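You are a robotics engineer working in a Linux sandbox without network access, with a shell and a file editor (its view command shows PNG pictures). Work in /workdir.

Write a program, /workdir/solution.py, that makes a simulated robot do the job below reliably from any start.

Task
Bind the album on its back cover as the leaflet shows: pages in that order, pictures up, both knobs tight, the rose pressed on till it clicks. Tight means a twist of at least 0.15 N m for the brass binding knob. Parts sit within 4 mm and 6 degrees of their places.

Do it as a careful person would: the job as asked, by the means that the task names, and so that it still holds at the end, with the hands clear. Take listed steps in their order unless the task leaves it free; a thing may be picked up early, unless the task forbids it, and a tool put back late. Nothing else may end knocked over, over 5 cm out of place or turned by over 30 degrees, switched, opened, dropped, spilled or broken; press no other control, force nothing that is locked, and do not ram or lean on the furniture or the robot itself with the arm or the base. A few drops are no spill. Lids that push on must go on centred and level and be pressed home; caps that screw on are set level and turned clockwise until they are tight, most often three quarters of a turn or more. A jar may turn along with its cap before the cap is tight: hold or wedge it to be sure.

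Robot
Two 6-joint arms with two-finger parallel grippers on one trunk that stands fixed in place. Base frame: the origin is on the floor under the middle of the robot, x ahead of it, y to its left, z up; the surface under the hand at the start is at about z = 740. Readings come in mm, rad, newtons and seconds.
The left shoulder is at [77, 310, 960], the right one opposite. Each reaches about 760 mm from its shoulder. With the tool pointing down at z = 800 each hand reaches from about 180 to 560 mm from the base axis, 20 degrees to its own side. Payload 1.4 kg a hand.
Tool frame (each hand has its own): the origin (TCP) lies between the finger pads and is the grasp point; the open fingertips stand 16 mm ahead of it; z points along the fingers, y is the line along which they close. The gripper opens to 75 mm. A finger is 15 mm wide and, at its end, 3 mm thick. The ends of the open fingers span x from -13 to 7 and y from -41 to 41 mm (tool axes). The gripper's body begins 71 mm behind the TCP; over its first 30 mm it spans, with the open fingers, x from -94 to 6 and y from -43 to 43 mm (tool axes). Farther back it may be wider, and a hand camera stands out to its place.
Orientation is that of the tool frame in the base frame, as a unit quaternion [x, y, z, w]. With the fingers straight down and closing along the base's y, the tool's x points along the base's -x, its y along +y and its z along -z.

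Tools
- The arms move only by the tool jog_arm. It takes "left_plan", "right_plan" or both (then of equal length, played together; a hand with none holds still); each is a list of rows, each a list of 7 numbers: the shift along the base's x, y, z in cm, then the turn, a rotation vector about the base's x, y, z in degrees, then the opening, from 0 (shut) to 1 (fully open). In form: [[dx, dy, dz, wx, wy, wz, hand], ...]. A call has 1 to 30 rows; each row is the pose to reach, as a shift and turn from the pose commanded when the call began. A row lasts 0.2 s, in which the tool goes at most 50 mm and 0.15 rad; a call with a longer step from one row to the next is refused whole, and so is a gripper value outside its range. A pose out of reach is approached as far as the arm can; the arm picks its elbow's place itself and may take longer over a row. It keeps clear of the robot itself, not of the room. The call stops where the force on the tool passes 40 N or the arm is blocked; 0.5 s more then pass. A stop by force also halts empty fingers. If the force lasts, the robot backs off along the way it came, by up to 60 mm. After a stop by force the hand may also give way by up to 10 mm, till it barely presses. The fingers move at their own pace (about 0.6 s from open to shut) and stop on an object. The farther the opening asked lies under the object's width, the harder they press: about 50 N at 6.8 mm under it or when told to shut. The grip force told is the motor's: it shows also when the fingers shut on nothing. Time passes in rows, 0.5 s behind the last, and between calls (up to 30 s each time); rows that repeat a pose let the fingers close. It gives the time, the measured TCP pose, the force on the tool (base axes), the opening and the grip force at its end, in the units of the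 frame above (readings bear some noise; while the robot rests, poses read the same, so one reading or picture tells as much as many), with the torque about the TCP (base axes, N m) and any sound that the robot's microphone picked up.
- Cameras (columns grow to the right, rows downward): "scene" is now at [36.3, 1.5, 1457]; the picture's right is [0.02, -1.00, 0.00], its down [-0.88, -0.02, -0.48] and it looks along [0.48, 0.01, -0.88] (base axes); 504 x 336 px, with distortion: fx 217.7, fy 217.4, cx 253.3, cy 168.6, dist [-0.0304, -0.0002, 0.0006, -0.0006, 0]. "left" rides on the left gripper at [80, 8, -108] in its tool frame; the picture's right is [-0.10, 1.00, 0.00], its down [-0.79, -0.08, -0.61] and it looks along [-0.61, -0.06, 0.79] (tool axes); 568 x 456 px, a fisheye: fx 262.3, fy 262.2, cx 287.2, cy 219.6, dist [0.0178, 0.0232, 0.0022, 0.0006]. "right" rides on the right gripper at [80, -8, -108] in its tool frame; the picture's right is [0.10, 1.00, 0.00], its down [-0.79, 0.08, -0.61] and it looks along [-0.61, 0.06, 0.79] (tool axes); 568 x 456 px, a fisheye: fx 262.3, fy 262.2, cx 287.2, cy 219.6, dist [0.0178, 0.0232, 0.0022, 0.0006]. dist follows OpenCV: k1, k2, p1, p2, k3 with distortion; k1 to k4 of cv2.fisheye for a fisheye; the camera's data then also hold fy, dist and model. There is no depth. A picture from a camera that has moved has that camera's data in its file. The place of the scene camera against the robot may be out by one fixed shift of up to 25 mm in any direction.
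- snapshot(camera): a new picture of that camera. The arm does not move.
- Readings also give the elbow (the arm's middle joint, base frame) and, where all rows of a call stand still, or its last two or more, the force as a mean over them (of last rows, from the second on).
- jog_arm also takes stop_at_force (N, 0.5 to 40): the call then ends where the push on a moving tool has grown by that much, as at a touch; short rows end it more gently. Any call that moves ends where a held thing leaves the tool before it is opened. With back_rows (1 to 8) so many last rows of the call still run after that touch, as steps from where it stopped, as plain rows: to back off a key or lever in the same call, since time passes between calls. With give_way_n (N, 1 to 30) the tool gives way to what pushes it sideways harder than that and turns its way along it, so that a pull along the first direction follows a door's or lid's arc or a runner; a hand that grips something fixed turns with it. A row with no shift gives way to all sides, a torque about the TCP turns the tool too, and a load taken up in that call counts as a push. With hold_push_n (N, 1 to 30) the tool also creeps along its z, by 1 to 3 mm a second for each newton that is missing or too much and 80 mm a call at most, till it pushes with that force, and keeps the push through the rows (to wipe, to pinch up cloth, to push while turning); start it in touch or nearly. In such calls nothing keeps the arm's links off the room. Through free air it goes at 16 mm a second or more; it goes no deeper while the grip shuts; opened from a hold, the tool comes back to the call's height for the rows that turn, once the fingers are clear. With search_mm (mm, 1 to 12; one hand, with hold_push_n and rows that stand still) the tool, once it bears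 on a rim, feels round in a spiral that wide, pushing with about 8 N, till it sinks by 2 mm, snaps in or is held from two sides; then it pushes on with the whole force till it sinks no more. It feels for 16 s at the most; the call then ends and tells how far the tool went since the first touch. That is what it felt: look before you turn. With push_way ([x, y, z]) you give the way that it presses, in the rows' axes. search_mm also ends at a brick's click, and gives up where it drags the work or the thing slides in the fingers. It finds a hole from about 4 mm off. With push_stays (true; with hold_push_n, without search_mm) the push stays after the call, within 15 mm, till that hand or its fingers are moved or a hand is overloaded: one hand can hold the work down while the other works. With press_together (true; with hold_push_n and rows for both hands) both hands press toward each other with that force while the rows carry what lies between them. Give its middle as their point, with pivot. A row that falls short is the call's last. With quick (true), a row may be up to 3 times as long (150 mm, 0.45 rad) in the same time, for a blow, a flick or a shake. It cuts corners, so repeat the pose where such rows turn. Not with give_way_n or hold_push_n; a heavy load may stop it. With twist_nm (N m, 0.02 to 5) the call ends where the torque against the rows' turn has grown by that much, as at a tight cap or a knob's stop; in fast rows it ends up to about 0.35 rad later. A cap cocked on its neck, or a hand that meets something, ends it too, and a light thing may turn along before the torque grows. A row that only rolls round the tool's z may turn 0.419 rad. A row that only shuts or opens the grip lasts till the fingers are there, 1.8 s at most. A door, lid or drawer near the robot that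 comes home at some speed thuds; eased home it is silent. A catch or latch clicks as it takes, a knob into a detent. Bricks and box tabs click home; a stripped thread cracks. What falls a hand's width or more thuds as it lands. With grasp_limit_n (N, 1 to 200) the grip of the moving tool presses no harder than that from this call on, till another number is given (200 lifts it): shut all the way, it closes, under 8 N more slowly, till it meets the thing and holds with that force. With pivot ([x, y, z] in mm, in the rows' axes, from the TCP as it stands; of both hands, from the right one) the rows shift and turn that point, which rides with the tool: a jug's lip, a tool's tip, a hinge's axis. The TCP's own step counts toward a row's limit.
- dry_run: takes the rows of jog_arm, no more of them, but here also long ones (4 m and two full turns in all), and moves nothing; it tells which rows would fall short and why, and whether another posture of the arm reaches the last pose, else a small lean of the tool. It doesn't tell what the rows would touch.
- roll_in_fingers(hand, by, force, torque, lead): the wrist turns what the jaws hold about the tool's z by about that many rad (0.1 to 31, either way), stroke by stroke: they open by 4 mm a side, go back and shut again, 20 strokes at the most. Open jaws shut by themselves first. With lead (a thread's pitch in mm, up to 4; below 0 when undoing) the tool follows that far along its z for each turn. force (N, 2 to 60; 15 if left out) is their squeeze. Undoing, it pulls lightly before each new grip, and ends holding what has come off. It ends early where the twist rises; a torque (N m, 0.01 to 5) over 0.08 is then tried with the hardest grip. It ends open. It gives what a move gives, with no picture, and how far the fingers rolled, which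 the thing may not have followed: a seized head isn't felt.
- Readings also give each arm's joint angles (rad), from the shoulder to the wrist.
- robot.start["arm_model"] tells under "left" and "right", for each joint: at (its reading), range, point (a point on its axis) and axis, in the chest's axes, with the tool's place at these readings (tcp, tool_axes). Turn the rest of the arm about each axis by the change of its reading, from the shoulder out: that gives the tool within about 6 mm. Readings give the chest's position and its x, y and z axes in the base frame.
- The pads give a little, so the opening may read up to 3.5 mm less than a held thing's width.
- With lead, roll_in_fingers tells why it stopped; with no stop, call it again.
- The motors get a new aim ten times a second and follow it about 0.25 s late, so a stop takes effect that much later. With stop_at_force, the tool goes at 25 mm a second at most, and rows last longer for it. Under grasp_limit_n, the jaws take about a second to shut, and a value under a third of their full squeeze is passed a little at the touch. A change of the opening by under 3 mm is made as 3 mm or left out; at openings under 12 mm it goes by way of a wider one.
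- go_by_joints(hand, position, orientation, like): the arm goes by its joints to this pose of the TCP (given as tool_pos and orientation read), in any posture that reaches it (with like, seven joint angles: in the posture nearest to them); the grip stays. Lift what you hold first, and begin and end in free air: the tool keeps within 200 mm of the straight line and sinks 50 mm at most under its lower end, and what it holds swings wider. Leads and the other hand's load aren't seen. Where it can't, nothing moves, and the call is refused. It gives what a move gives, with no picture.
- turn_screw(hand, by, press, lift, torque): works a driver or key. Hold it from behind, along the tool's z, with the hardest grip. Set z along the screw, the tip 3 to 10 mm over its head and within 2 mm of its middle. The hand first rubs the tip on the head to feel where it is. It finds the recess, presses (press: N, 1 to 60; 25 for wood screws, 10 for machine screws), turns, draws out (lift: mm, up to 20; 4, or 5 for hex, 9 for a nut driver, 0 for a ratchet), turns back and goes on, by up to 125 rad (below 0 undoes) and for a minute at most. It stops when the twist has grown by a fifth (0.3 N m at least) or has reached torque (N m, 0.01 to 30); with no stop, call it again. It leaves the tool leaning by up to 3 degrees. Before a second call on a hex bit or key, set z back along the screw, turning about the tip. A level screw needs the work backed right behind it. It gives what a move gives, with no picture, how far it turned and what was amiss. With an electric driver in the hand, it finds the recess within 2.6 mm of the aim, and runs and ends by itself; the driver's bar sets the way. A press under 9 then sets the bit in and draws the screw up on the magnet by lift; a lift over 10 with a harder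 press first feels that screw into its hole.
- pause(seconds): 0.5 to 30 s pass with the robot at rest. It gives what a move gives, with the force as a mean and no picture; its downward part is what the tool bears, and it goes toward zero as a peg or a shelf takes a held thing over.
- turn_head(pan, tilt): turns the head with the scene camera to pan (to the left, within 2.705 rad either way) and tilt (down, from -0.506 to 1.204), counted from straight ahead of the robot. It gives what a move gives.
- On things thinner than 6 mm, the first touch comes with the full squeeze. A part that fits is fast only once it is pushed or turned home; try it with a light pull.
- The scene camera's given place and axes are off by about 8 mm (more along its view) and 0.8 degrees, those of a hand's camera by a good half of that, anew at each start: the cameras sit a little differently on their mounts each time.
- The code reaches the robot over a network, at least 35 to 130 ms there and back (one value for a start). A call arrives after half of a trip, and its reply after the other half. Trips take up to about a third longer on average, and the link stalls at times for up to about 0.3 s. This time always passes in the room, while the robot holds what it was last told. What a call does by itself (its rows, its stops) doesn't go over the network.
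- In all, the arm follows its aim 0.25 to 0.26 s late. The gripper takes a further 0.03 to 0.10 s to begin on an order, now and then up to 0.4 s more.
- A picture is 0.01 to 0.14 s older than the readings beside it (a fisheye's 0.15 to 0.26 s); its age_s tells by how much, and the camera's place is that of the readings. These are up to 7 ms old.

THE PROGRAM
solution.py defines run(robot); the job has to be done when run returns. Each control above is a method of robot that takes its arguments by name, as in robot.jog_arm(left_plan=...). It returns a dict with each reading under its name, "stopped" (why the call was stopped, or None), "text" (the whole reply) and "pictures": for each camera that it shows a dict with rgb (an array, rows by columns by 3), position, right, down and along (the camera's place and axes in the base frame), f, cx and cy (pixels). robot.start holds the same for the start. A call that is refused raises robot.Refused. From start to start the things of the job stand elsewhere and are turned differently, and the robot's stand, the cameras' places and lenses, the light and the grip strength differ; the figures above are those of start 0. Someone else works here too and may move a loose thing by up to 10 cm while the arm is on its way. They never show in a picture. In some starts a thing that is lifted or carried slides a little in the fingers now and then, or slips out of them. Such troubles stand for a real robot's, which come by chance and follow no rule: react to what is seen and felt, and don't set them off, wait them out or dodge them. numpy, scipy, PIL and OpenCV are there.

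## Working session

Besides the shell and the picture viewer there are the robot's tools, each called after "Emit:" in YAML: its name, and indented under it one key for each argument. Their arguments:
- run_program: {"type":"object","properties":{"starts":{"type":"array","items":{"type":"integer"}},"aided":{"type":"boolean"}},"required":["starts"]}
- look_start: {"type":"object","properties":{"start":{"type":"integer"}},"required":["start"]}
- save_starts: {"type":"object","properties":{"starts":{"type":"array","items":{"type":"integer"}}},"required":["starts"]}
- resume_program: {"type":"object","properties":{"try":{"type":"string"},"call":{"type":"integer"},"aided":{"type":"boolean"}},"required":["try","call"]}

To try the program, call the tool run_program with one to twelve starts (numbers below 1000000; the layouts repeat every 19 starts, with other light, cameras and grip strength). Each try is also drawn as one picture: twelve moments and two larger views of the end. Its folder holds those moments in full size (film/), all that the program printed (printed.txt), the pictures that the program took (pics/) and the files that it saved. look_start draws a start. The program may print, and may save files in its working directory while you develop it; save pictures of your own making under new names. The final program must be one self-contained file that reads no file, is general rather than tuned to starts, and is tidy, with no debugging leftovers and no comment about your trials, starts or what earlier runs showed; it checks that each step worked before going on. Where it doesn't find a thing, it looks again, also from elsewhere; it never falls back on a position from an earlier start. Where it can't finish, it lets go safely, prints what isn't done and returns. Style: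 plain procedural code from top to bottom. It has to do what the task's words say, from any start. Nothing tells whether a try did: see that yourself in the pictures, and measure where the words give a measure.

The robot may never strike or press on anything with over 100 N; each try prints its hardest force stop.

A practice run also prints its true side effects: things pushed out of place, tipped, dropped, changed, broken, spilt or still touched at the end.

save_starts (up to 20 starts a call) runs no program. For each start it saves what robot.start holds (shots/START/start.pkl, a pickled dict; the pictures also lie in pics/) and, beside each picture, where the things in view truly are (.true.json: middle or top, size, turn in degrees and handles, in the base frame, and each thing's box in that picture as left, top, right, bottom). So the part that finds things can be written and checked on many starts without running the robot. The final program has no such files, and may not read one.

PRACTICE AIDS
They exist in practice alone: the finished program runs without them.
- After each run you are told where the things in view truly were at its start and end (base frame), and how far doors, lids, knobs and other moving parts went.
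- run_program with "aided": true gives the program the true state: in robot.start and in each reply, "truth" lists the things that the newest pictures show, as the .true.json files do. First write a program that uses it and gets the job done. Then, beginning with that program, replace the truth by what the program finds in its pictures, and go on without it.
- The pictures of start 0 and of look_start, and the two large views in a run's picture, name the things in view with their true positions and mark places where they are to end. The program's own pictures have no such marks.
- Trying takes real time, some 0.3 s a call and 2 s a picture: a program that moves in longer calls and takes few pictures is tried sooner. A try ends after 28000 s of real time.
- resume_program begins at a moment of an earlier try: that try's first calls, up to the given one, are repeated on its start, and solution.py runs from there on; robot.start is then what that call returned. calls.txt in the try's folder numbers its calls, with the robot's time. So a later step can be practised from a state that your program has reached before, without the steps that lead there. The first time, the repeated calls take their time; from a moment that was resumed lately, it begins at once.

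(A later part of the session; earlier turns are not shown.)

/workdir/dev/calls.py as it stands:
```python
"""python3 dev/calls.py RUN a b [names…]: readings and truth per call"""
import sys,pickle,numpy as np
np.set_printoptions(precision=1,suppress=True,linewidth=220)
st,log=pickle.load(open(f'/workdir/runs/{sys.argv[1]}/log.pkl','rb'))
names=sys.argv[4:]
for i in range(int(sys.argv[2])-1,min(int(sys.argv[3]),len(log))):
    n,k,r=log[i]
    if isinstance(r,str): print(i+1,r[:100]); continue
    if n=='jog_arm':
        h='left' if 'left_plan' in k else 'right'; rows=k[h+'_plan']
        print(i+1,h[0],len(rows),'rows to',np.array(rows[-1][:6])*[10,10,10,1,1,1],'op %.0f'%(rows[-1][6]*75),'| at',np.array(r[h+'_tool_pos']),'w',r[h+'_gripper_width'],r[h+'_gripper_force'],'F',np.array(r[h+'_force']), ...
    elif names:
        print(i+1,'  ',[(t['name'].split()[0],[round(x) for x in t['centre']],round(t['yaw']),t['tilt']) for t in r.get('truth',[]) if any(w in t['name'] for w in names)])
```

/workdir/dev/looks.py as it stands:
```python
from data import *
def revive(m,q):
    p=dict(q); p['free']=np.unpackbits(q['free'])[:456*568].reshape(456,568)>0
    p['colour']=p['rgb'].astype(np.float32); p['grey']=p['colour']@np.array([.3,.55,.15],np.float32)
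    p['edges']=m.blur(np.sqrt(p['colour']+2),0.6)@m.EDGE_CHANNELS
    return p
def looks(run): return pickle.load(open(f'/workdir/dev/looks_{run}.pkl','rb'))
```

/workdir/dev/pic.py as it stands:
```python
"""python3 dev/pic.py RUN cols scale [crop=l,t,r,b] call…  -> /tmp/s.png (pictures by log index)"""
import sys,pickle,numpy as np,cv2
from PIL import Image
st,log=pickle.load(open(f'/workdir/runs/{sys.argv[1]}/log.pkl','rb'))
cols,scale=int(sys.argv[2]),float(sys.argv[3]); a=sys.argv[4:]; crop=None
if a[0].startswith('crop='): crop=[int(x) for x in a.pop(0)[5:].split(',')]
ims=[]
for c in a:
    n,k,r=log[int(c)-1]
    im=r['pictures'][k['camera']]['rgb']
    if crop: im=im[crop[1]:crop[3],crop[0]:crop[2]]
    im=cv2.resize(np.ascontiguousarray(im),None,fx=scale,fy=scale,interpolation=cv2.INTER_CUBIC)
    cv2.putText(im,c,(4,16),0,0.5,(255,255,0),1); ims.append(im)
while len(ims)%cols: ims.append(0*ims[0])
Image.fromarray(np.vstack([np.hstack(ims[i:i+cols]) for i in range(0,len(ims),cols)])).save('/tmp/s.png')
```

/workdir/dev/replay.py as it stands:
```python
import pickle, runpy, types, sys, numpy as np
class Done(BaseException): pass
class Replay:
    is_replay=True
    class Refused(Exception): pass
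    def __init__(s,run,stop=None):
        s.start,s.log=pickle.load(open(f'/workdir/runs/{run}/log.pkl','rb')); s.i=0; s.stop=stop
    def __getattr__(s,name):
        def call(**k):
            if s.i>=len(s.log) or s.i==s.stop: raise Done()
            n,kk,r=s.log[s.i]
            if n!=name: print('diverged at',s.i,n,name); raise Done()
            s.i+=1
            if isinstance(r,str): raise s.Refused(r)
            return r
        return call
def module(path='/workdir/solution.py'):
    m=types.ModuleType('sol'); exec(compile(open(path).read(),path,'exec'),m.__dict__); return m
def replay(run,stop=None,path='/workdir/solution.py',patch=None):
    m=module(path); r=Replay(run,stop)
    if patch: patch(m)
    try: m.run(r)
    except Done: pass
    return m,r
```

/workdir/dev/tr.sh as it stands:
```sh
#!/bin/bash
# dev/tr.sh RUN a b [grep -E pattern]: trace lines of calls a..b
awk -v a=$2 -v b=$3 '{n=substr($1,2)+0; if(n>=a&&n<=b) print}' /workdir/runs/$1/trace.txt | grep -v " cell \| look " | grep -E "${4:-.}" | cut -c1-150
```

Emit:
run_program:
  starts: [62,56,46,54,59,61,47,48,50,51,52,55]
  aided: true

```text
start 62: the program ran to its end; ended at 1946 s after 1057 calls; force stops 0; side effects: none; picture: runs/032_start62/film.png
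truly, at the start (base frame, mm): red album page middle [492.0, -206.0, 753.0], turned -95.0 degrees; wooden spacer ring middle [479.0, 203.0, 752.0], turned 90.0 degrees; wooden spacer ring middle [380.0, -63.0, 752.0], turned 23.0 degrees; teal album page middle [295.0, 320.0, 753.0], turned -90.0 degrees; wooden spacer ring middle [252.0, 192.0, 752.0], turned 55.0 degrees; wooden spacer ring middle [311.0, 80.0, 752.0], turned -16.0 degrees; yellow album page middle [445.0, 320.0, 753.0], turned -90.0 degrees; wooden spacer ring middle [381.0, -279.0, 752.0], turned 173.0 degrees; wooden spacer ring middle [245.0, 56.0, 752.0], turned 73.0 degrees; purple front cover middle [280.0, -94.0, 757.0], turned -87.0 degrees; brass binding knob middle [438.0, 527.0, 751.0], turned 59.0 degrees; brass binding knob middle [524.0, 503.0, 754.0], turned 91.0 degrees; white cover rose middle [468.0, -335.0, 752.0], turned -163.0 degrees; album project board middle [355.0, 100.0, 746.0], turned -90.0 degrees; back cover middle [400.0, 100.0, 772.0], turned -90.0 degrees; album leaflet middle [642.0, 102.0, 873.0], turned -89.0 degrees
truly, at the end (base frame, mm): red album page middle [402.0, 100.0, 757.0], turned -90.0 degrees; teal album page middle [399.0, 101.0, 768.0], turned -91.0 degrees; yellow album page middle [401.0, 101.0, 779.0], turned -90.0 degrees; purple front cover middle [400.0, 101.0, 794.0], turned -91.0 degrees; brass binding knob middle [369.0, 164.0, 795.0], turned -126.0 degrees; brass binding knob middle [433.0, 163.0, 795.0], turned 86.0 degrees; white cover rose middle [400.0, 76.0, 806.0], turned 149.0 degrees; album project board middle [355.0, 100.0, 746.0], turned -90.0 degrees; back cover middle [400.0, 101.0, 772.0], turned -91.0 degrees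; folded teal t-shirt middle [521.0, -709.0, 770.0], turned -89.0 degrees; folded teal t-shirt middle [526.0, -704.0, 750.0], turned -91.0 degrees
[45 87s] STOPPED stopped in row 4 (right hand): the held thing left the tool; the commanded pose is now the
Step 1: the red page slipped out of the fingers.
Step 10: the front cover doesn't go on.
Step 10: the front cover isn't where it was.
Step 12: the knob isn't where it was.
Step 12: the knob isn't where it was.
Step 12: the knob isn't where it was.
Step 12: the knob isn't where it was.
Step 12: the knob isn't where it was.
Step 12: the knob isn't where it was.
Step 13: the rose slid in the fingers.
The album is bound, both knobs are tight and the rose has clicked.

start 56: the program ran to its end; ended at 1121 s after 699 calls; force stops 0; side effects: none; picture: runs/032_start56/film.png
truly, at the start (base frame, mm): red album page middle [551.0, -283.0, 753.0], turned 178.0 degrees; wooden spacer ring middle [294.0, 119.0, 752.0], turned -21.0 degrees; wooden spacer ring middle [345.0, 320.0, 752.0], turned 151.0 degrees; teal album page middle [345.0, 220.0, 753.0], turned -90.0 degrees; wooden spacer ring middle [309.0, -107.0, 752.0], turned -149.0 degrees; wooden spacer ring middle [407.0, 108.0, 752.0], turned -3.0 degrees; yellow album page middle [495.0, 220.0, 753.0], turned -90.0 degrees; wooden spacer ring middle [445.0, 118.0, 752.0], turned -98.0 degrees; wooden spacer ring middle [446.0, -113.0, 752.0], turned -99.0 degrees; purple front cover middle [352.0, -269.0, 757.0], turned 104.0 degrees; brass binding knob middle [530.0, 384.0, 754.0], turned -40.0 degrees; brass binding knob middle [539.0, 340.0, 754.0], turned -95.0 degrees; white cover rose middle [529.0, -435.0, 752.0], turned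 -125.0 degrees; album project board middle [405.0, 0.0, 746.0], turned -90.0 degrees; back cover middle [450.0, 0.0, 772.0], turned -90.0 degrees
truly, at the end (base frame, mm): red album page middle [449.0, 1.0, 757.0], turned -91.0 degrees; teal album page middle [450.0, 0.0, 768.0], turned -90.0 degrees; yellow album page middle [452.0, 0.0, 779.0], turned -90.0 degrees; purple front cover middle [450.0, 1.0, 794.0], turned -92.0 degrees; brass binding knob middle [483.0, 63.0, 795.0], turned 10.0 degrees; brass binding knob middle [419.0, 64.0, 795.0], turned 43.0 degrees; white cover rose middle [449.0, -24.0, 806.0], turned 75.0 degrees
The album is bound, both knobs are tight and the rose has clicked.

start 46: the program ran to its end; ended at 1091 s after 669 calls; force stops 0; side effects: none; picture: runs/032_start46/film.png
truly, at the start (base frame, mm): red album page middle [445.0, -70.0, 753.0], turned -90.0 degrees; wooden spacer ring middle [338.0, 485.0, 752.0], turned -31.0 degrees; wooden spacer ring middle [281.0, 48.0, 752.0], turned -47.0 degrees; teal album page middle [295.0, 370.0, 753.0], turned -90.0 degrees; wooden spacer ring middle [263.0, 209.0, 752.0], turned -108.0 degrees; wooden spacer ring middle [299.0, 144.0, 752.0], turned 127.0 degrees; yellow album page middle [445.0, 370.0, 753.0], turned -90.0 degrees; wooden spacer ring middle [427.0, 263.0, 752.0], turned -28.0 degrees; wooden spacer ring middle [295.0, 259.0, 752.0], turned 83.0 degrees; purple front cover middle [295.0, -70.0, 757.0], turned -90.0 degrees; brass binding knob middle [445.0, 547.0, 754.0], turned -85.0 degrees; brass binding knob middle [499.0, 549.0, 754.0], turned 10.0 degrees; white cover rose middle [399.0, -284.0, 750.0], turned 80.0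 degrees; album project board middle [355.0, 150.0, 746.0], turned -90.0 degrees; back cover middle [400.0, 150.0, 772.0], turned -90.0 degrees; album leaflet middle [664.0, 184.0, 873.0], turned -97.0 degrees
truly, at the end (base frame, mm): red album page middle [400.0, 152.0, 757.0], turned -90.0 degrees; teal album page middle [400.0, 151.0, 768.0], turned -91.0 degrees; yellow album page middle [400.0, 152.0, 779.0], turned -90.0 degrees; purple front cover middle [400.0, 152.0, 794.0], turned -91.0 degrees; brass binding knob middle [432.0, 214.0, 795.0], turned 151.0 degrees; brass binding knob middle [368.0, 214.0, 795.0], turned 40.0 degrees; white cover rose middle [400.0, 127.0, 806.0], turned 5.0 degrees; album project board middle [355.0, 150.0, 746.0], turned -90.0 degrees; back cover middle [399.0, 151.0, 772.0], turned -90.0 degrees; folded teal t-shirt middle [521.0, -659.0, 770.0], turned -89.0 degrees; folded teal t-shirt middle [526.0, -654.0, 750.0], turned -91.0 degrees
Step 11: the knob slid in the fingers.
Step 13: the rose slid in the fingers.
The album is bound, both knobs are tight and the rose has clicked.

start 54: the program ran to its end; ended at 1075 s after 680 calls; force stops 0; side effects: none; picture: runs/032_start54/film.png
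truly, at the start (base frame, mm): red album page middle [495.0, -120.0, 753.0], turned -90.0 degrees; wooden spacer ring middle [354.0, 57.0, 752.0], turned 44.0 degrees; wooden spacer ring middle [273.0, 82.0, 752.0], turned -8.0 degrees; teal album page middle [329.0, 396.0, 753.0], turned 83.0 degrees; wooden spacer ring middle [278.0, -57.0, 752.0], turned -130.0 degrees; wooden spacer ring middle [274.0, 8.0, 752.0], turned 28.0 degrees; yellow album page middle [495.0, 320.0, 753.0], turned -90.0 degrees; wooden spacer ring middle [325.0, -13.0, 752.0], turned 113.0 degrees; wooden spacer ring middle [328.0, 190.0, 752.0], turned -63.0 degrees; purple front cover middle [347.0, -204.0, 757.0], turned -77.0 degrees; brass binding knob middle [300.0, 287.0, 754.0], turned 101.0 degrees; brass binding knob middle [383.0, 245.0, 754.0], turned -76.0 degrees; white cover rose middle [463.0, -332.0, 750.0], turned 38.0 degrees; album project board middle [405.0, 100.0, 746.0], turned -90.0 degrees; back cover middle [450.0, 100.0, 772.0], turned -90.0 degrees; album leaflet middle [690.0, 118.0, 873.0], turned -86.0 degrees
truly, at the end (base frame, mm): red album page middle [450.0, 101.0, 757.0], turned -91.0 degrees; teal album page middle [451.0, 100.0, 768.0], turned -90.0 degrees; yellow album page middle [451.0, 100.0, 779.0], turned -90.0 degrees; purple front cover middle [450.0, 100.0, 794.0], turned -91.0 degrees; brass binding knob middle [419.0, 164.0, 795.0], turned 59.0 degrees; brass binding knob middle [483.0, 163.0, 795.0], turned -83.0 degrees; white cover rose middle [450.0, 75.0, 806.0], turned 7.0 degrees; album project board middle [405.0, 100.0, 746.0], turned -90.0 degrees; back cover middle [450.0, 100.0, 772.0], turned -91.0 degrees; folded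 teal t-shirt middle [571.0, -709.0, 770.0], turned -89.0 degrees; folded teal t-shirt middle [576.0, -704.0, 750.0], turned -91.0 degrees
The album is bound, both knobs are tight and the rose has clicked.

start 59: the program ran to its end; ended at 1023 s after 666 calls; force stops 0; side effects: none; picture: runs/032_start59/film.png
truly, at the start (base frame, mm): red album page middle [545.0, -220.0, 753.0], turned -90.0 degrees; wooden spacer ring middle [396.0, -141.0, 752.0], turned -88.0 degrees; wooden spacer ring middle [429.0, 339.0, 752.0], turned -159.0 degrees; teal album page middle [395.0, 220.0, 753.0], turned -90.0 degrees; wooden spacer ring middle [453.0, 114.0, 752.0], turned -74.0 degrees; wooden spacer ring middle [376.0, 119.0, 752.0], turned 99.0 degrees; yellow album page middle [602.0, 407.0, 753.0], turned -97.0 degrees; wooden spacer ring middle [341.0, -70.0, 752.0], turned 149.0 degrees; wooden spacer ring middle [425.0, -363.0, 752.0], turned 103.0 degrees; purple front cover middle [396.0, -249.0, 757.0], turned -91.0 degrees; brass binding knob middle [440.0, 404.0, 754.0], turned 95.0 degrees; brass binding knob middle [598.0, 93.0, 754.0], turned 128.0 degrees; white cover rose middle [557.0, -419.0, 758.0], turned 72.0 degrees; album project board middle [455.0, 0.0, 746.0], turned -90.0 degrees; back cover middle [500.0, 0.0, 772.0], turned -90.0 degrees
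truly, at the end (base frame, mm): red album page middle [501.0, 1.0, 757.0], turned -91.0 degrees; teal album page middle [501.0, 2.0, 768.0], turned -91.0 degrees; yellow album page middle [500.0, 1.0, 779.0], turned -91.0 degrees; purple front cover middle [501.0, 0.0, 794.0], turned -91.0 degrees; brass binding knob middle [533.0, 63.0, 795.0], turned 46.0 degrees; brass binding knob middle [469.0, 64.0, 795.0], turned 117.0 degrees; white cover rose middle [500.0, -25.0, 806.0], turned 116.0 degrees
The album is bound, both knobs are tight and the rose has clicked.

start 61: the program ran to its end; ended at 1105 s after 715 calls; force stops 0; side effects: none; picture: runs/032_start61/film.png
truly, at the start (base frame, mm): red album page middle [558.0, -178.0, 753.0], turned -90.0 degrees; wooden spacer ring middle [422.0, 107.0, 752.0], turned -19.0 degrees; wooden spacer ring middle [329.0, -39.0, 752.0], turned -105.0 degrees; teal album page middle [395.0, 220.0, 753.0], turned -90.0 degrees; wooden spacer ring middle [446.0, -104.0, 752.0], turned 178.0 degrees; wooden spacer ring middle [341.0, 106.0, 752.0], turned 126.0 degrees; yellow album page middle [635.0, 317.0, 752.0], turned 77.0 degrees; wooden spacer ring middle [347.0, 10.0, 752.0], turned -54.0 degrees; wooden spacer ring middle [480.0, -227.0, 752.0], turned 93.0 degrees; purple front cover middle [395.0, -220.0, 757.0], turned -90.0 degrees; brass binding knob middle [534.0, 418.0, 754.0], turned -77.0 degrees; brass binding knob middle [564.0, 147.0, 754.0], turned -103.0 degrees; white cover rose middle [392.0, -364.0, 758.0], turned 145.0 degrees; album project board middle [455.0, 0.0, 746.0], turned -90.0 degrees; back cover middle [500.0, 0.0, 772.0], turned -90.0 degrees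; album leaflet middle [735.0, -95.0, 873.0], turned -89.0 degrees
truly, at the end (base frame, mm): red album page middle [501.0, 0.0, 757.0], turned -91.0 degrees; teal album page middle [500.0, 1.0, 768.0], turned -91.0 degrees; yellow album page middle [500.0, 1.0, 779.0], turned -91.0 degrees; purple front cover middle [503.0, 1.0, 794.0], turned -89.0 degrees; brass binding knob middle [533.0, 63.0, 795.0], turned -106.0 degrees; brass binding knob middle [469.0, 64.0, 795.0], turned -65.0 degrees; white cover rose middle [504.0, -24.0, 806.0], turned 174.0 degrees
The album is bound, both knobs are tight and the rose has clicked.

start 47: the program ran to its end; ended at 1273 s after 793 calls; force stops 0; side effects: none; picture: runs/032_start47/film.png
truly, at the start (base frame, mm): red album page middle [574.0, -269.0, 753.0], turned -89.0 degrees; wooden spacer ring middle [535.0, 45.0, 752.0], turned -69.0 degrees; wooden spacer ring middle [442.0, 402.0, 752.0], turned -10.0 degrees; teal album page middle [345.0, 270.0, 753.0], turned -90.0 degrees; wooden spacer ring middle [340.0, -60.0, 752.0], turned 117.0 degrees; wooden spacer ring middle [461.0, -75.0, 752.0], turned -160.0 degrees; yellow album page middle [483.0, 281.0, 753.0], turned 77.0 degrees; wooden spacer ring middle [342.0, 58.0, 752.0], turned 47.0 degrees; wooden spacer ring middle [307.0, 4.0, 752.0], turned -78.0 degrees; purple front cover middle [335.0, -254.0, 757.0], turned 92.0 degrees; brass binding knob middle [475.0, 162.0, 754.0], turned -38.0 degrees; brass binding knob middle [403.0, 166.0, 754.0], turned -10.0 degrees; white cover rose middle [535.0, -112.0, 758.0], turned 124.0 degrees; album project board middle [405.0, 50.0, 746.0], turned -90.0 degrees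; back cover middle [450.0, 50.0, 772.0], turned -90.0 degrees; album leaflet middle [720.0, 91.0, 873.0], turned -96.0 degrees
truly, at the end (base frame, mm): red album page middle [451.0, 49.0, 757.0], turned -91.0 degrees; teal album page middle [450.0, 50.0, 768.0], turned -91.0 degrees; yellow album page middle [450.0, 50.0, 779.0], turned -91.0 degrees; purple front cover middle [450.0, 51.0, 794.0], turned -92.0 degrees; brass binding knob middle [419.0, 114.0, 795.0], turned 19.0 degrees; brass binding knob middle [483.0, 113.0, 795.0], turned -175.0 degrees; white cover rose middle [450.0, 26.0, 806.0], turned 123.0 degrees
Step 7: the yellow page doesn't go on.
Step 8: the ring isn't where it was.
Step 12: the knob has moved.
Step 12: the knob has moved.
The album is bound, both knobs are tight and the rose has clicked.

start 48: the program ran to its end; ended at 1065 s after 567 calls; force stops 0; side effects: none; picture: runs/032_start48/film.png
truly, at the start (base frame, mm): red album page middle [495.0, -120.0, 753.0], turned -90.0 degrees; wooden spacer ring middle [497.0, -6.0, 752.0], turned -54.0 degrees; wooden spacer ring middle [363.0, 475.0, 752.0], turned -134.0 degrees; teal album page middle [345.0, 320.0, 753.0], turned -90.0 degrees; wooden spacer ring middle [377.0, 207.0, 752.0], turned -164.0 degrees; wooden spacer ring middle [391.0, -10.0, 752.0], turned 173.0 degrees; yellow album page middle [495.0, 320.0, 753.0], turned -90.0 degrees; wooden spacer ring middle [367.0, 76.0, 752.0], turned -128.0 degrees; wooden spacer ring middle [309.0, 10.0, 752.0], turned -67.0 degrees; purple front cover middle [345.0, -120.0, 757.0], turned -90.0 degrees; brass binding knob middle [589.0, 362.0, 746.0], turned -139.0 degrees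; brass binding knob middle [464.0, 438.0, 754.0], turned 16.0 degrees; white cover rose middle [499.0, -314.0, 758.0], turned -126.0 degrees; album project board middle [405.0, 100.0, 746.0], turned -90.0 degrees; back cover middle [450.0, 100.0, 772.0], turned -90.0 degrees; album leaflet middle [706.0, 69.0, 873.0], turned -95.0 degrees
truly, at the end (base frame, mm): red album page middle [450.0, 100.0, 757.0], turned -91.0 degrees; wooden spacer ring middle [482.0, 163.0, 759.0], turned -163.0 degrees; teal album page middle [345.0, 320.0, 753.0], turned -90.0 degrees; wooden spacer ring middle [419.0, 162.0, 775.0], turned 140.0 degrees; wooden spacer ring middle [391.0, -10.0, 752.0], turned 173.0 degrees; yellow album page middle [495.0, 320.0, 753.0], turned -90.0 degrees; wooden spacer ring middle [343.0, 177.0, 752.0], turned -133.0 degrees; purple front cover middle [345.0, -120.0, 757.0], turned -90.0 degrees; brass binding knob middle [589.0, 362.0, 746.0], turned -139.0 degrees; brass binding knob middle [464.0, 438.0, 754.0], turned 16.0 degrees; white cover rose middle [499.0, -314.0, 758.0], turned -126.0 degrees; album project board middle [405.0, 100.0, 746.0], turned -90.0 degrees; back cover middle [451.0, 100.0, 772.0], turned -90.0 degrees; folded teal t-shirt middle [571.0, -709.0, 770.0], turned -89.0 degrees; folded teal t-shirt middle [576.0, -704.0, 750.0], turned -91.0 degrees
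Step 1: the way to the album is blocked.
Step 1: the way to the album is blocked.
Step 2: the ring isn't where it was.
Step 3: the ring isn't in its place.
Step 3: the ring isn't where it was.
Step 3: the ring isn't where it was.
Step 3: the ring isn't in its place.
Step 3: the ring isn't where it was.
Step 3: the ring isn't in its place.
Step 3: the ring isn't in its place.
Step 3: the ring has moved.
Step 3: the fingers missed the ring.
Step 3: the ring isn't where it was.
Step 3: the ring isn't where it was.
Step 3: the ring isn't in its place.
Step 3: the ring isn't where it was.
Not done: ring, teal page, ring, ring, yellow page, ring, ring, front cover, knob, knob, rose.

start 50: the program ran to its end; ended at 1099 s after 684 calls; force stops 0; side effects: none; picture: runs/032_start50/film.png
truly, at the start (base frame, mm): red album page middle [495.0, -20.0, 753.0], turned -90.0 degrees; wooden spacer ring middle [332.0, 201.0, 752.0], turned -3.0 degrees; wooden spacer ring middle [507.0, 86.0, 752.0], turned 150.0 degrees; teal album page middle [345.0, 420.0, 753.0], turned -90.0 degrees; wooden spacer ring middle [545.0, 267.0, 752.0], turned 161.0 degrees; wooden spacer ring middle [303.0, -102.0, 752.0], turned -24.0 degrees; yellow album page middle [495.0, 420.0, 753.0], turned -90.0 degrees; wooden spacer ring middle [291.0, 189.0, 752.0], turned 90.0 degrees; wooden spacer ring middle [310.0, 309.0, 752.0], turned -130.0 degrees; purple front cover middle [342.0, 14.0, 757.0], turned 95.0 degrees; brass binding knob middle [581.0, 461.0, 751.0], turned 111.0 degrees; brass binding knob middle [342.0, 554.0, 754.0], turned 88.0 degrees; white cover rose middle [518.0, -188.0, 758.0], turned -10.0 degrees; album project board middle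 [405.0, 200.0, 746.0], turned -90.0 degrees; back cover middle [450.0, 200.0, 772.0], turned -90.0 degrees
truly, at the end (base frame, mm): red album page middle [451.0, 201.0, 757.0], turned -90.0 degrees; teal album page middle [451.0, 200.0, 768.0], turned -90.0 degrees; yellow album page middle [450.0, 201.0, 779.0], turned -91.0 degrees; purple front cover middle [451.0, 202.0, 794.0], turned -91.0 degrees; brass binding knob middle [419.0, 264.0, 795.0], turned 70.0 degrees; brass binding knob middle [483.0, 263.0, 795.0], turned 87.0 degrees; white cover rose middle [450.0, 177.0, 806.0], turned 34.0 degrees; album project board middle [405.0, 200.0, 746.0], turned -90.0 degrees; back cover middle [450.0, 200.0, 772.0], turned -91.0 degrees; folded teal t-shirt middle [571.0, -609.0, 770.0], turned -89.0 degrees; folded teal t-shirt middle [576.0, -604.0, 750.0], turned -91.0 degrees
Step 9: the ring doesn't go on.
The album is bound, both knobs are tight and the rose has clicked.

start 51: the program ran to its end; ended at 1317 s after 762 calls; force stops 0; side effects: none; picture: runs/032_start51/film.png
truly, at the start (base frame, mm): red album page middle [566.0, -284.0, 753.0], turned 92.0 degrees; wooden spacer ring middle [349.0, 89.0, 752.0], turned -123.0 degrees; wooden spacer ring middle [305.0, 57.0, 752.0], turned -104.0 degrees; teal album page middle [348.0, 340.0, 753.0], turned 91.0 degrees; wooden spacer ring middle [339.0, 188.0, 752.0], turned 169.0 degrees; wooden spacer ring middle [542.0, 104.0, 752.0], turned 1.0 degrees; yellow album page middle [495.0, 320.0, 753.0], turned -90.0 degrees; wooden spacer ring middle [344.0, 144.0, 752.0], turned -168.0 degrees; wooden spacer ring middle [395.0, -17.0, 752.0], turned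 159.0 degrees; purple front cover middle [356.0, -129.0, 757.0], turned 86.0 degrees; brass binding knob middle [633.0, 372.0, 746.0], turned -47.0 degrees; brass binding knob middle [400.0, 451.0, 754.0], turned -94.0 degrees; white cover rose middle [414.0, -252.0, 758.0], turned -102.0 degrees; album project board middle [405.0, 100.0, 746.0], turned -90.0 degrees; back cover middle [450.0, 100.0, 772.0], turned -90.0 degrees
truly, at the end (base frame, mm): red album page middle [451.0, 101.0, 757.0], turned -91.0 degrees; teal album page middle [449.0, 101.0, 768.0], turned -90.0 degrees; yellow album page middle [449.0, 100.0, 779.0], turned -91.0 degrees; purple front cover middle [452.0, 101.0, 794.0], turned -89.0 degrees; brass binding knob middle [419.0, 164.0, 795.0], turned 118.0 degrees; brass binding knob middle [483.0, 163.0, 795.0], turned -75.0 degrees; white cover rose middle [453.0, 76.0, 806.0], turned -59.0 degrees; album project board middle [405.0, 100.0, 746.0], turned -90.0 degrees; back cover middle [450.0, 101.0, 772.0], turned -91.0 degrees; folded teal t-shirt middle [571.0, -709.0, 770.0], turned -89.0 degrees; folded teal t-shirt middle [577.0, -703.0, 750.0], turned -91.0 degrees
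Step 1: the way to the album is blocked.
Step 1: the red page isn't where it was.
Step 12: the knob isn't where it was.
Step 12: the knob slid in the fingers.
[534 867s] STOPPED stopped in row 4 (left hand): the held thing left the tool; the commanded pose is now the 
Step 12: the knob slipped out of the fingers.
[558 920s] STOPPED stopped in row 3 (left hand): the held thing left the tool; the commanded pose is now the 
Step 12: the knob slipped out of the fingers.
The album is bound, both knobs are tight and the rose has clicked.

start 52: the program ran to its end; ended at 1089 s after 640 calls; force stops 0; side effects: none; picture: runs/032_start52/film.png
truly, at the start (base frame, mm): red album page middle [445.0, -170.0, 753.0], turned -90.0 degrees; wooden spacer ring middle [358.0, 154.0, 752.0], turned -92.0 degrees; wooden spacer ring middle [286.0, 12.0, 752.0], turned -121.0 degrees; teal album page middle [303.0, 296.0, 753.0], turned -107.0 degrees; wooden spacer ring middle [302.0, -52.0, 752.0], turned -179.0 degrees; wooden spacer ring middle [323.0, 156.0, 752.0], turned -171.0 degrees; yellow album page middle [445.0, 270.0, 753.0], turned -90.0 degrees; wooden spacer ring middle [310.0, 94.0, 752.0], turned -153.0 degrees; wooden spacer ring middle [495.0, 1.0, 752.0], turned -58.0 degrees; purple front cover middle [295.0, -170.0, 757.0], turned -90.0 degrees; brass binding knob middle [279.0, 152.0, 754.0], turned -14.0 degrees; brass binding knob middle [498.0, 427.0, 754.0], turned 76.0 degrees; white cover rose middle [410.0, -344.0, 758.0], turned 27.0 degrees; album project board middle [355.0, 50.0, 746.0], turned -90.0 degrees; back cover middle [400.0, 50.0, 772.0], turned -90.0 degrees; album leaflet middle [658.0, 11.0,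 873.0], turned -88.0 degrees
truly, at the end (base frame, mm): red album page middle [401.0, 51.0, 757.0], turned -91.0 degrees; teal album page middle [401.0, 50.0, 768.0], turned -90.0 degrees; yellow album page middle [401.0, 50.0, 779.0], turned -90.0 degrees; purple front cover middle [401.0, 50.0, 794.0], turned -90.0 degrees; brass binding knob middle [369.0, 114.0, 795.0], turned -122.0 degrees; brass binding knob middle [433.0, 113.0, 795.0], turned -41.0 degrees; white cover rose middle [401.0, 25.0, 806.0], turned -34.0 degrees; album project board middle [355.0, 50.0, 746.0], turned -90.0 degrees; back cover middle [400.0, 50.0, 772.0], turned -91.0 degrees; folded teal t-shirt middle [521.0, -759.0, 770.0], turned -89.0 degrees
[268 358s] STOPPED stopped in row 4 (right hand): the held thing left the tool; the commanded pose is now the
Step 10: the front cover slipped out of the fingers.
The album is bound, both knobs are tight and the rose has clicked.

start 55: the program ran to its end; ended at 1073 s after 630 calls; force stops 0; side effects: none; picture: runs/032_start55/film.png
truly, at the start (base frame, mm): red album page middle [513.0, -305.0, 753.0], turned 57.0 degrees; wooden spacer ring middle [224.0, -59.0, 752.0], turned 42.0 degrees; wooden spacer ring middle [447.0, 161.0, 752.0], turned -102.0 degrees; teal album page middle [295.0, 270.0, 753.0], turned -90.0 degrees; wooden spacer ring middle [269.0, 163.0, 752.0], turned -41.0 degrees; wooden spacer ring middle [346.0, 163.0, 752.0], turned 112.0 degrees; yellow album page middle [445.0, 270.0, 753.0], turned -90.0 degrees; wooden spacer ring middle [395.0, -151.0, 752.0], turned 8.0 degrees; wooden spacer ring middle [471.0, -56.0, 752.0], turned 10.0 degrees; purple front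 cover middle [295.0, -170.0, 757.0], turned -90.0 degrees; brass binding knob middle [319.0, 468.0, 754.0], turned -132.0 degrees; brass binding knob middle [300.0, 389.0, 754.0], turned -122.0 degrees; white cover rose middle [351.0, -340.0, 758.0], turned 25.0 degrees; album project board middle [355.0, 50.0, 746.0], turned -90.0 degrees; back cover middle [400.0, 50.0, 772.0], turned -90.0 degrees; album leaflet middle [655.0, 57.0, 873.0], turned -95.0 degrees
truly, at the end (base frame, mm): red album page middle [400.0, 51.0, 757.0], turned -91.0 degrees; teal album page middle [399.0, 51.0, 768.0], turned -91.0 degrees; yellow album page middle [401.0, 52.0, 779.0], turned -90.0 degrees; purple front cover middle [400.0, 52.0, 794.0], turned -90.0 degrees; brass binding knob middle [432.0, 114.0, 795.0], turned -127.0 degrees; brass binding knob middle [368.0, 114.0, 795.0], turned 82.0 degrees; white cover rose middle [399.0, 27.0, 806.0], turned -6.0 degrees; album project board middle [355.0, 50.0, 746.0], turned -90.0 degrees
The album is bound, both knobs are tight and the rose has clicked.
```

```bash
cd /workdir; python3 dev/summ.py 032_start48 | cut -c1-170; dev/tr.sh 032_start48 33 60 | cut -c1-170 | head -40
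```

```text
== 032_start48
  33 red page    r p25. c4.81 miss0 peck0 m0.94 m0.98 <42:the way to the album is blocked>
  57 red page    r p25. c4.8 miss0 peck0 m0.94 m0.98 <68:the way to the album is blocked>
  83 red page    r p25. c4.8 miss2 peck5 m0.94 m0.98 at0.97
 118 ring        l p5. c0.53 miss0 peck0 m0.17 <121:the ring isn't where it was> m0.51 m0.55
 138 ring        l p5. c0.53 miss2 peck2 m0.98 m1.0 at0.82
 162 ring        l p5. c0.53 miss4 peck2 m0.98 m0.8 at0.28 <189:the ring isn't in its place> at0.33 at0.32 m0.97 m0.35 m0.56
 208 ring        l p15. c3.64 miss0 peck0 m0.45 <210:the ring isn't where it was> at0.31 at0.33 m0.99
 228 ring        l p5. c0.54 miss0 peck0 m0.35 <230:the ring isn't where it was> m0.37 m0.75
 248 ring        l p5. c0.87 miss4 peck2 m0.93 m0.97 at0.38 <275:the ring isn't in its place> at0.35 at0.33 m0.33 m0.61
 293 ring        l p15. c3.65 miss0 peck0 m0.4 <295:the ring isn't where it was> at0.25 at0.37
 313 ring        l p20. c2.28 miss3 peck4 m1.0 m0.85 at0.55 <343:the ring isn't in its place> at0.53 at0.41 m0.35
 362 ring        l p5. c1.32 miss3 peck2 m0.97 m0.92 at0.4 <387:the ring isn't in its place> at0.54 at0.44 m0.47
 405 ring        l p15. c3.67 miss0 peck0 m0.68 m0.53 <409:the ring has moved>
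 419 ring        l p5. c5.21 miss0 peck0 m0.68 m0.65 <426:the fingers missed the ring>
 436 ring        l p10. c4.13 miss0 peck0 m0.37 <438:the ring isn't where it was> at0.49 at0.39 m0.31 m0.47
 456 ring        l p20. c10.72 RELAY miss0 peck0 m0.87 m0.87
 470 ring        l p5. c0.56 miss0 peck0 m0.17 <472:the ring isn't where it was> m0.38
 488 ring        l p15. c3.71 miss2 peck17 m1.0 m0.95 at0.32 <541:the ring isn't in its place> at0.41 at0.31
 560 ring        l p5. c0.57 miss0 peck0 m0.32 <562:the ring isn't where it was>
[33 69s] album [0.09 0.28] -0.16 0.73
[33 69s] page red page 0.85
[33 69s] page teal page 0.71
[33 69s] page yellow page 0.78
[33 69s] page front cover 0.95
[33 69s] ring [1.0, 1.0, 1.0, 1.0, 1.0, 1.0] rest 0.47
[33 69s] knob [1.0] rest 0.53
[33 69s] rose [0.91] rest 0.61
[33 69s] ['red page', 'teal page', 'yellow page', 'front cover', 'ring', 'ring', 'ring', 'ring', 'ring', 'ring', 'knob', 'rose']
[33 69s] STEP red page right [25.  0.] 4.81 False [490.5 -83.5 748. ]
[35 75s] measured red page [495.07 -82.33 747.8 ] -0.03 0.28 0.94
[37 78s] measured red page [495.37 -82.31 747.51] 0.09 0.28 0.98
[37 78s] grip miss [-3.01  0.86  1.21 -0.13 -0.01  0.36] [0.  0.2 0.9]
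[40 80s] shut [ 0.42 -0.07  0.1   0.12 -0.35 -0.28] [ 0.71 -0.44  1.13] 49.0
[42 82s] load red page [ 0.36  0.06 -0.36  0.13 -0.15  0.07] 1.0 0.39 True
[42 82s] SETBACK the way to the album is blocked
[44 86s] load red page [ 0.29  0.11 -0.28  0.17 -0.11  0.09] 0.94 0.29 True
[57 121s] album [0.26 0.06] 0.03 0.71
[57 121s] STEP red page right [25.  0.] 4.8 False [468.5 -72.5 748. ]
```

```bash
cd /workdir; dev/tr.sh 032_start48 118 122; dev/tr.sh 032_start48 160 210 | grep -v " load " | cut -c1-140 | head -40; python3 dev/calls.py 032_start48 182 189 ring back| cut -c1-330; python3 dev/pic.py 032_start48 3 0.9 121 162 184 189 192 210
```

```text
[118 218s] is at red page [-0.87  0.67  0.13 -0.07  0.61 -0.07] 0.97
[118 218s] album [0.09 0.91] 0.29 0.83
[118 218s] STEP ring left [5. 0.] 0.53 False [308.09  47.44 748.  ]
[121 229s] measured ring [306.86  44.93 748.  ] 0.0 0.0 0.17
[121 229s] SETBACK the ring isn't where it was
[162 305s] is at ring [ 0.37  0.76  0.    0.   -0.    0.  ] 0.82
[162 305s] album [-0.3   0.48] 0.43 0.98
[162 305s] STEP ring left [5. 0.] 0.53 False [308.59  25.44 748.  ]
[164 309s] measured ring [308.84  27.58 748.  ] -0.0 0.0 0.98
[166 312s] measured ring [308.77  27.69 748.  ] 0.0 0.0 0.8
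[166 312s] grip miss [ 0.42  4.91  1.87  0.1   0.43 -0.  ] [0.5 0.4 0.1]
[169 314s] shut [-0.82 -0.81 -0.24 -0.02  0.17  0.03] [-0.46  0.12  0.39] 15.7
[175 323s] miss [-0.28  1.57  0.28] 0.19 [ 0.1  0.4 -0.3]
[177 326s] miss [-0.92 -0.48  0.25] 0.36 [-0.2 -0.5 -0.4]
[179 329s] miss [ 0.84 -1.6  -0.9 ] 0.1 [-0.5 -1.  -0.1]
[181 331s] miss [ 0.45 -0.06  0.78] 0.2 [-1.5  0.9  0.9]
[183 333s] peck 0 43.59 [0.29 0.87] 0.0 0.2 [0.5 0.1 0.5]
[185 334s] peck 1 35.48 [ 1.56 11.98] 0.0 0.57 [-0.4  0.5  1.1]
[189 338s] is at ring [ 0.09  0.38  0.    0.    0.   -0.  ] 0.28
[189 338s] SETBACK the ring isn't in its place
[200 367s] album [-0.45  0.54] 0.32 0.73
[208 386s] is at ring [-0.49  0.91  0.    0.   -0.    0.  ] 0.33
[208 386s] is at ring [ 1.1 -0.3  0.  -0.   0.  -0. ] 0.32
[208 386s] page red page 0
[208 386s] page teal page 0.72
[208 386s] page yellow page 0.4
[208 386s] page front cover -1
[208 386s] ring [1.0, 1.0, 1.0, 0.65] rest 0.38
[208 386s] knob [] rest 0.05
[208 386s] rose [0.57] rest 0.54
[208 386s] measured ring [366.36 113.49 748.  ] -0.0 0.0 0.97
[208 386s] measured ring [376.55 224.05 748.  ] 0.0 0.0 0.35
[208 386s] measured ring [418.13 212.39 755.  ] -0.0 0.0 0.56
[208 386s] STEP ring left [15.  0.] 3.64 False [418.13 212.39 755.  ]
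[210 392s] measured ring [413.25 208.3  755.  ] -0.0 0.0 0.45
[210 392s] SETBACK the ring isn't where it was
182 l 1 rows to [ 0.   0.  -7.2  0.   0.   0. ] op 0 | at [414.2 172.2 806.2] w 15.7 53.5 F [0.5 0.1 0.5] Mz -0.03   
183    [('wooden', [497, -6, 752], -54, 0), ('wooden', [481, 164, 759], -164, 0), ('wooden', [377, 207, 752], -164, 0), ('wooden', [391, -10, 752], 173, 0), ('wooden', [367, 76, 752], -128, 0), ('wooden', [418, 175, 795], 8, 0), ('back', [449, 100, 772], -90, 0)]
184 l 1 rows to [ 0.  0. -7.  0.  0.  0.] op 0 | at [414.7 172.3 799.3] w 15.7 53.8 F [-0.4  0.5  1.1] Mz -0.02   
185    [('wooden', [497, -6, 752], -54, 0), ('wooden', [481, 164, 759], -164, 0), ('wooden', [377, 207, 752], -164, 0), ('wooden', [391, -10, 752], 173, 0), ('wooden', [367, 76, 752], -128, 0), ('wooden', [418, 175, 788], 8, 0), ('back', [449, 100, 772], -90, 0)]
186 l 2 rows to [  0.    0.  -27.7   0.    0.    0. ] op 0 | at [414.5 171.4 771.9] w 15.7 54.0 F [-0.1 -0.3  0. ] Mz -0.01   
187 l 2 rows to [0. 0. 0. 0. 0. 0.] op 32 | at [413.9 172.3 770.6] w 31.5 0.0 F [-0.5 -0.5 -0.1] Mz -0.01   
188 l 4 rows to [ 0.  0. 45.  0.  0.  0.] op 32 | at [409.7 172.4 810.5] w 31.5 0.0 F [ 0.7  0.3 -0.1] Mz -0.05   
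189    [('wooden', [497, -6, 752], -54, 0), ('wooden', [481, 164, 759], -164, 0), ('wooden', [377, 207, 752], -164, 0), ('wooden', [391, -10, 752], 173, 0), ('wooden', [367, 76, 752], -128, 0), ('wooden', [419, 175, 759], 8, 0), ('back', [449, 100, 772], -90, 0)]Traceback (most recent call last):
  File "/workdir/dev/pic.py", line 10, in <module>
    im=r['pictures'][k['camera']]['rgb']
                     ~^^^^^^^^^^
KeyError: 'camera'
```

View /tmp/s.png

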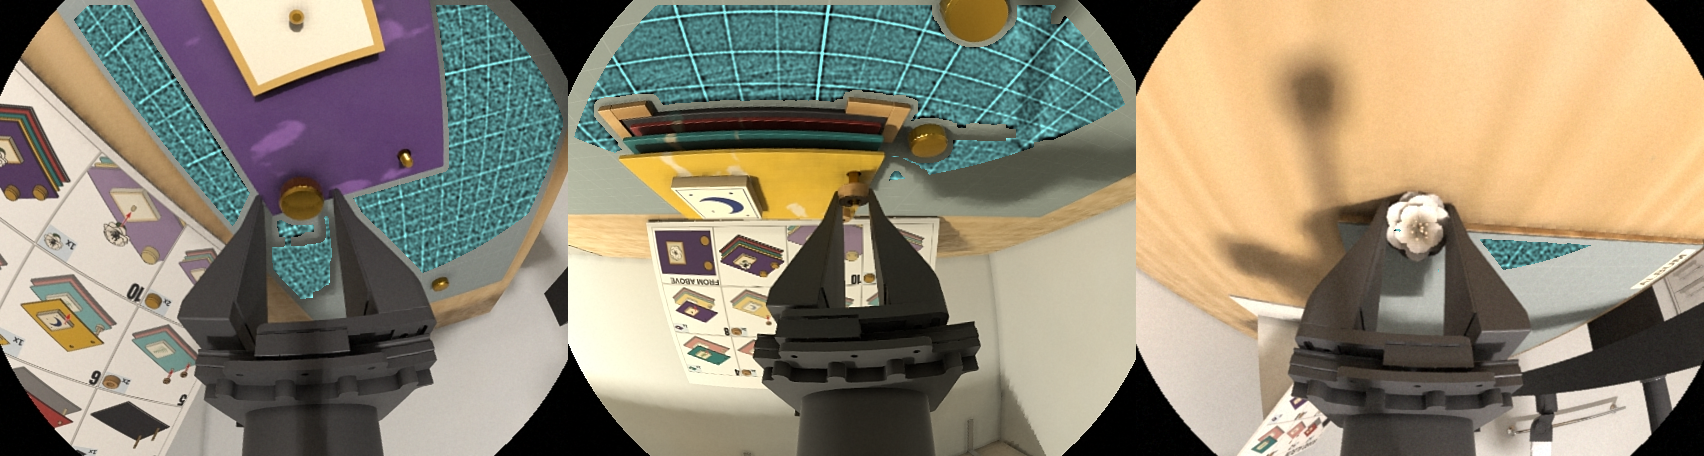

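```bash
cd /workdir; awk '{n=substr($1,2)+0; if(n>=1&&n<=190) print}' runs/032_start48/trace.txt | grep " look \| cell \|calibrate" | awk '{n=substr($1,2)+0} n<34||n>116' | sed 's/\] \[0.*//' | cut -c1-90 | paste - - | cut -c1-170 | head -60
```

```text
[6 12s] calibrate left 0 0.68 12.84	[8 16s] calibrate left 45 0.85 23.85
[10 22s] calibrate left -45 0.61 25.86	[12 27s] cell [ 85.77 114.69 144.53] [ 0. 20.  0.]
[12 27s] look 14.45 [3.05 4.22 2.05 1.88 1.   0.22] [6.12 6.33 5.83 0.24 0.28 0.23]	[14 30s] cell [57.31 71.6  88.4 ] [ 0. 20.  0.]
[14 30s] look 27.3 [ 4.28 24.25  8.36  1.28  1.18  0.38] [4.41 4.4  4.07 0.24 0.24 0.22]	[16 33s] cell [25.54 37.47 64.26] [  0. -20.   0.]
[16 33s] look 16.52 [ 0.8  11.22  1.68  1.72  0.86  0.32] [2.27 2.26 2.07 0.3  0.24 0.22]	[18 36s] cell [46.37 47.95 79.67
[18 36s] look 12.58 [0.49 5.22 3.22 0.43 0.69 0.22] [1.29 1.29 1.27 0.25 0.23 0.22]	[21 45s] calibrate right 0 0.78 19.71
[23 50s] calibrate right 45 0.64 12.68	[25 56s] calibrate right -45 0.83 17.84
[27 60s] cell [60.45 80.49 80.95	[27 60s] look 27.93 [0.76 3.74 2.47 0.5  0.24 0.16] [5.74 5.66 5.51 0.38 0.29 0.25]
[29 63s] cell [57.9  88.   89.21	[29 63s] look 20.28 [3.41 3.11 8.76 0.25 0.22 0.14] [5.11 5.17 4.76 0.26 0.28 0.23]
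[31 65s] cell [34.06 50.52 56.45	[31 65s] look 19.38 [2.27 2.04 0.16 0.04 0.15 0.15] [2.16 2.16 2.06 0.22 0.23 0.22]
[33 69s] cell [49.95 66.66 67.78	[33 69s] look 21.75 [0.96 0.32 1.53 0.08 0.19 0.1 ] [1.2  1.21 1.18 0.22 0.22 0.22]
[118 218s] cell [42.53 53.05 56.97	[118 218s] look 28.88 [0.19 0.38 0.8  0.04 0.13 0.02
[121 229s] cell [39.38 45.21 52.1 	[121 229s] look 32.82 [2.15 5.45 0.67 0.57 0.06 0.04] [1.71 1.81 1.22 0.22 0.22 0.21]
[125 239s] cell [29.41 33.38 52.03	[125 239s] look 34.22 [1.2  1.49 2.45 0.2  0.09 0.02
[128 247s] cell [25.97 37.87 42.18	[128 247s] look 35.28 [1.47 0.37 0.05 0.28 0.47 0.12
[131 256s] cell [29.9  41.58 45.24	[131 256s] look 32.96 [0.48 0.59 1.65 0.14 0.3  0.24
[133 260s] cell [33.4  37.33 40.89	[133 260s] look 31.53 [0.85 6.1  7.28 0.04 0.29 0.15] [1.3  1.21 1.04 0.21 0.21 0.21]
[135 266s] cell [35.75 40.85 52.58	[135 266s] look 39.26 [1.52 5.01 3.36 0.18 0.33 0.13
[138 274s] cell [28.51 28.93 58.52] [ 0. 20.  0.]	[138 274s] look 43.29 [ 0.39 23.39  1.78  0.15  0.12  0.17
[138 274s] cell [28.51 28.93 58.52] [ 0. 20.  0.]	[138 274s] look 43.29 [ 0.41 23.39  1.78  0.15  0.12  0.17
[141 284s] cell [21.48 34.26 34.52	[141 284s] look 34.54 [2.19 7.04 6.78 0.66 0.69 0.19] [1.52 1.85 1.38 0.21 0.21 0.21]
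[143 287s] cell [ 6.25 15.16 15.24	[143 287s] look 40.09 [0.13 5.27 0.21 0.13 0.16 0.04] [1.26 1.32 1.24 0.21 0.21 0.2 ]
[146 289s] cell [ 3.17 12.53 12.58	[146 289s] look 42.49 [0.08 1.04 0.53 0.08 0.   0.01] [1.03 1.04 1.02 0.21 0.21 0.2 ]
[148 290s] cell [ 3.74 13.22 13.4 	[148 290s] look 39.98 [0.31 0.85 1.26 0.02 0.05 0.02
[150 294s] cell [49.89 60.85 63.8 	[150 294s] look 29.32 [0.18 2.5  1.68 0.32 0.07 0.05
[152 297s] cell [43.16 54.61 57.38	[152 297s] look 31.57 [0.4  2.03 0.27 0.06 0.07 0.09
[154 299s] cell [41.41 54.25 55.72	[154 299s] look 32.61 [0.15 0.22 0.08 0.01 0.04 0.01
[156 300s] cell [39.51 52.34 53.91	[156 300s] look 32.92 [0.16 0.05 0.78 0.01 0.01 0.05
[158 301s] cell [36.25 48.68 50.71	[158 301s] look 30.9 [0.08 0.93 0.12 0.07 0.06 0.  
[162 305s] cell [40.79 53.7  54.3 	[162 305s] look 33.18 [0.62 1.57 0.82 0.04 0.03 0.18
[164 309s] cell [41.83 49.36 56.08	[164 309s] look 35.89 [0.33 3.26 0.26 0.15 0.12 0.11
[166 312s] cell [21.58 28.61 30.49	[166 312s] look 34.91 [0.77 3.25 2.24 0.1  0.02 0.16
[169 314s] cell [15.5  24.78 25.16	[169 314s] look 37.57 [0.38 0.66 0.01 0.04 0.02 0.  
[171 315s] cell [23.12 32.09 32.85	[171 315s] look 35.59 [0.34 1.33 1.36 0.12 0.04 0.04
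[173 321s] cell [34.76 36.42 54.11] [ 0. 20.  0.]	[173 321s] look 36.07 [ 0.11 12.38  1.66  0.37  0.26  0.06] [1.   1.   0.93 0.21 0.21 0.2 
[173 321s] cell [34.76 36.41 54.11] [ 0. 20.  0.]	[173 321s] look 36.07 [ 0.12 12.4   1.66  0.38  0.26  0.06] [1.   1.   0.93 0.21 0.21 0.2 
[175 323s] cell [33.26 35.57 50.21] [ 0. 20.  0.]	[175 323s] look 39.35 [ 0.3  11.47  1.03  0.35  0.23  0.02] [1.01 1.   0.92 0.21 0.21 0.2 
[175 323s] cell [33.26 35.56 50.21] [ 0. 20.  0.]	[175 323s] look 39.35 [ 0.3  11.48  1.03  0.36  0.24  0.02] [1.01 1.   0.92 0.21 0.21 0.2 
[177 326s] cell [32.93 35.43 50.38] [ 0. 20.  0.]	[177 326s] look 38.83 [ 0.12 11.47  0.9   0.38  0.23  0.05] [1.02 1.01 0.93 0.21 0.21 0.2 
[177 326s] cell [32.94 35.42 50.37] [ 0. 20.  0.]	[177 326s] look 38.83 [ 0.12 11.49  0.9   0.38  0.22  0.05] [1.02 1.01 0.93 0.21 0.21 0.2 
[179 329s] cell [32.56 35.27 50.81] [ 0. 20.  0.]	[179 329s] look 36.56 [ 0.34 11.47  0.72  0.36  0.3   0.04] [1.01 1.   0.93 0.21 0.21 0.2 
[179 329s] cell [32.57 35.26 50.81] [ 0. 20.  0.]	[179 329s] look 36.56 [ 0.33 11.48  0.71  0.36  0.3   0.04] [1.01 1.   0.93 0.21 0.21 0.2 
[181 331s] cell [33.55 34.94 50.57] [ 0. 20.  0.]	[181 331s] look 40.2 [ 0.45 12.74  0.76  0.34  0.37  0.07] [1.   1.   0.92 0.21 0.21 0.2 ]
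[181 331s] cell [33.65 35.03 50.67] [ 0. 20.  0.]	[181 331s] look 40.2 [ 0.44 12.75  0.76  0.35  0.37  0.07] [1.   1.   0.92 0.21 0.21 0.2 ]
[183 333s] cell [31.46 33.24 47.84] [ 0. 20.  0.]	[183 333s] look 40.8 [ 0.33 11.88  0.68  0.35  0.31  0.05] [1.   1.   0.92 0.21 0.21 0.2 ]
[183 333s] cell [31.45 33.24 47.84] [ 0. 20.  0.]	[183 333s] look 40.8 [ 0.32 11.87  0.68  0.35  0.31  0.04] [1.   1.   0.92 0.21 0.21 0.2 ]
[185 334s] cell [29.09 31.46 34.97	[185 334s] look 38.51 [ 0.14 10.91  0.67  0.3   0.28  0.01] [1.01 1.   0.92 0.21 0.21 0.2 
[189 338s] cell [25.64 35.1  37.28	[189 338s] look 38.73 [1.23 2.1  1.28 0.09 0.17 0.18
```

```bash
cd /workdir; python3 dev/pic.py 032_start48 3 0.9 6 8 10 12 14 175; cd dev; python3 collect.py 032_start48; python3 - <<'E'
from looks import *
w,L=looks('032_start48'); print(w['jig'],w['board']); print(L[0]['tint'],L[5]['tint'])
E
```

```text
032_start48 211 567 [-0.5 37.5  0. ]
[449.5 137.5] [404.5 137.5]
[-0.06 -0.01] [-0.02 -0.03]
```

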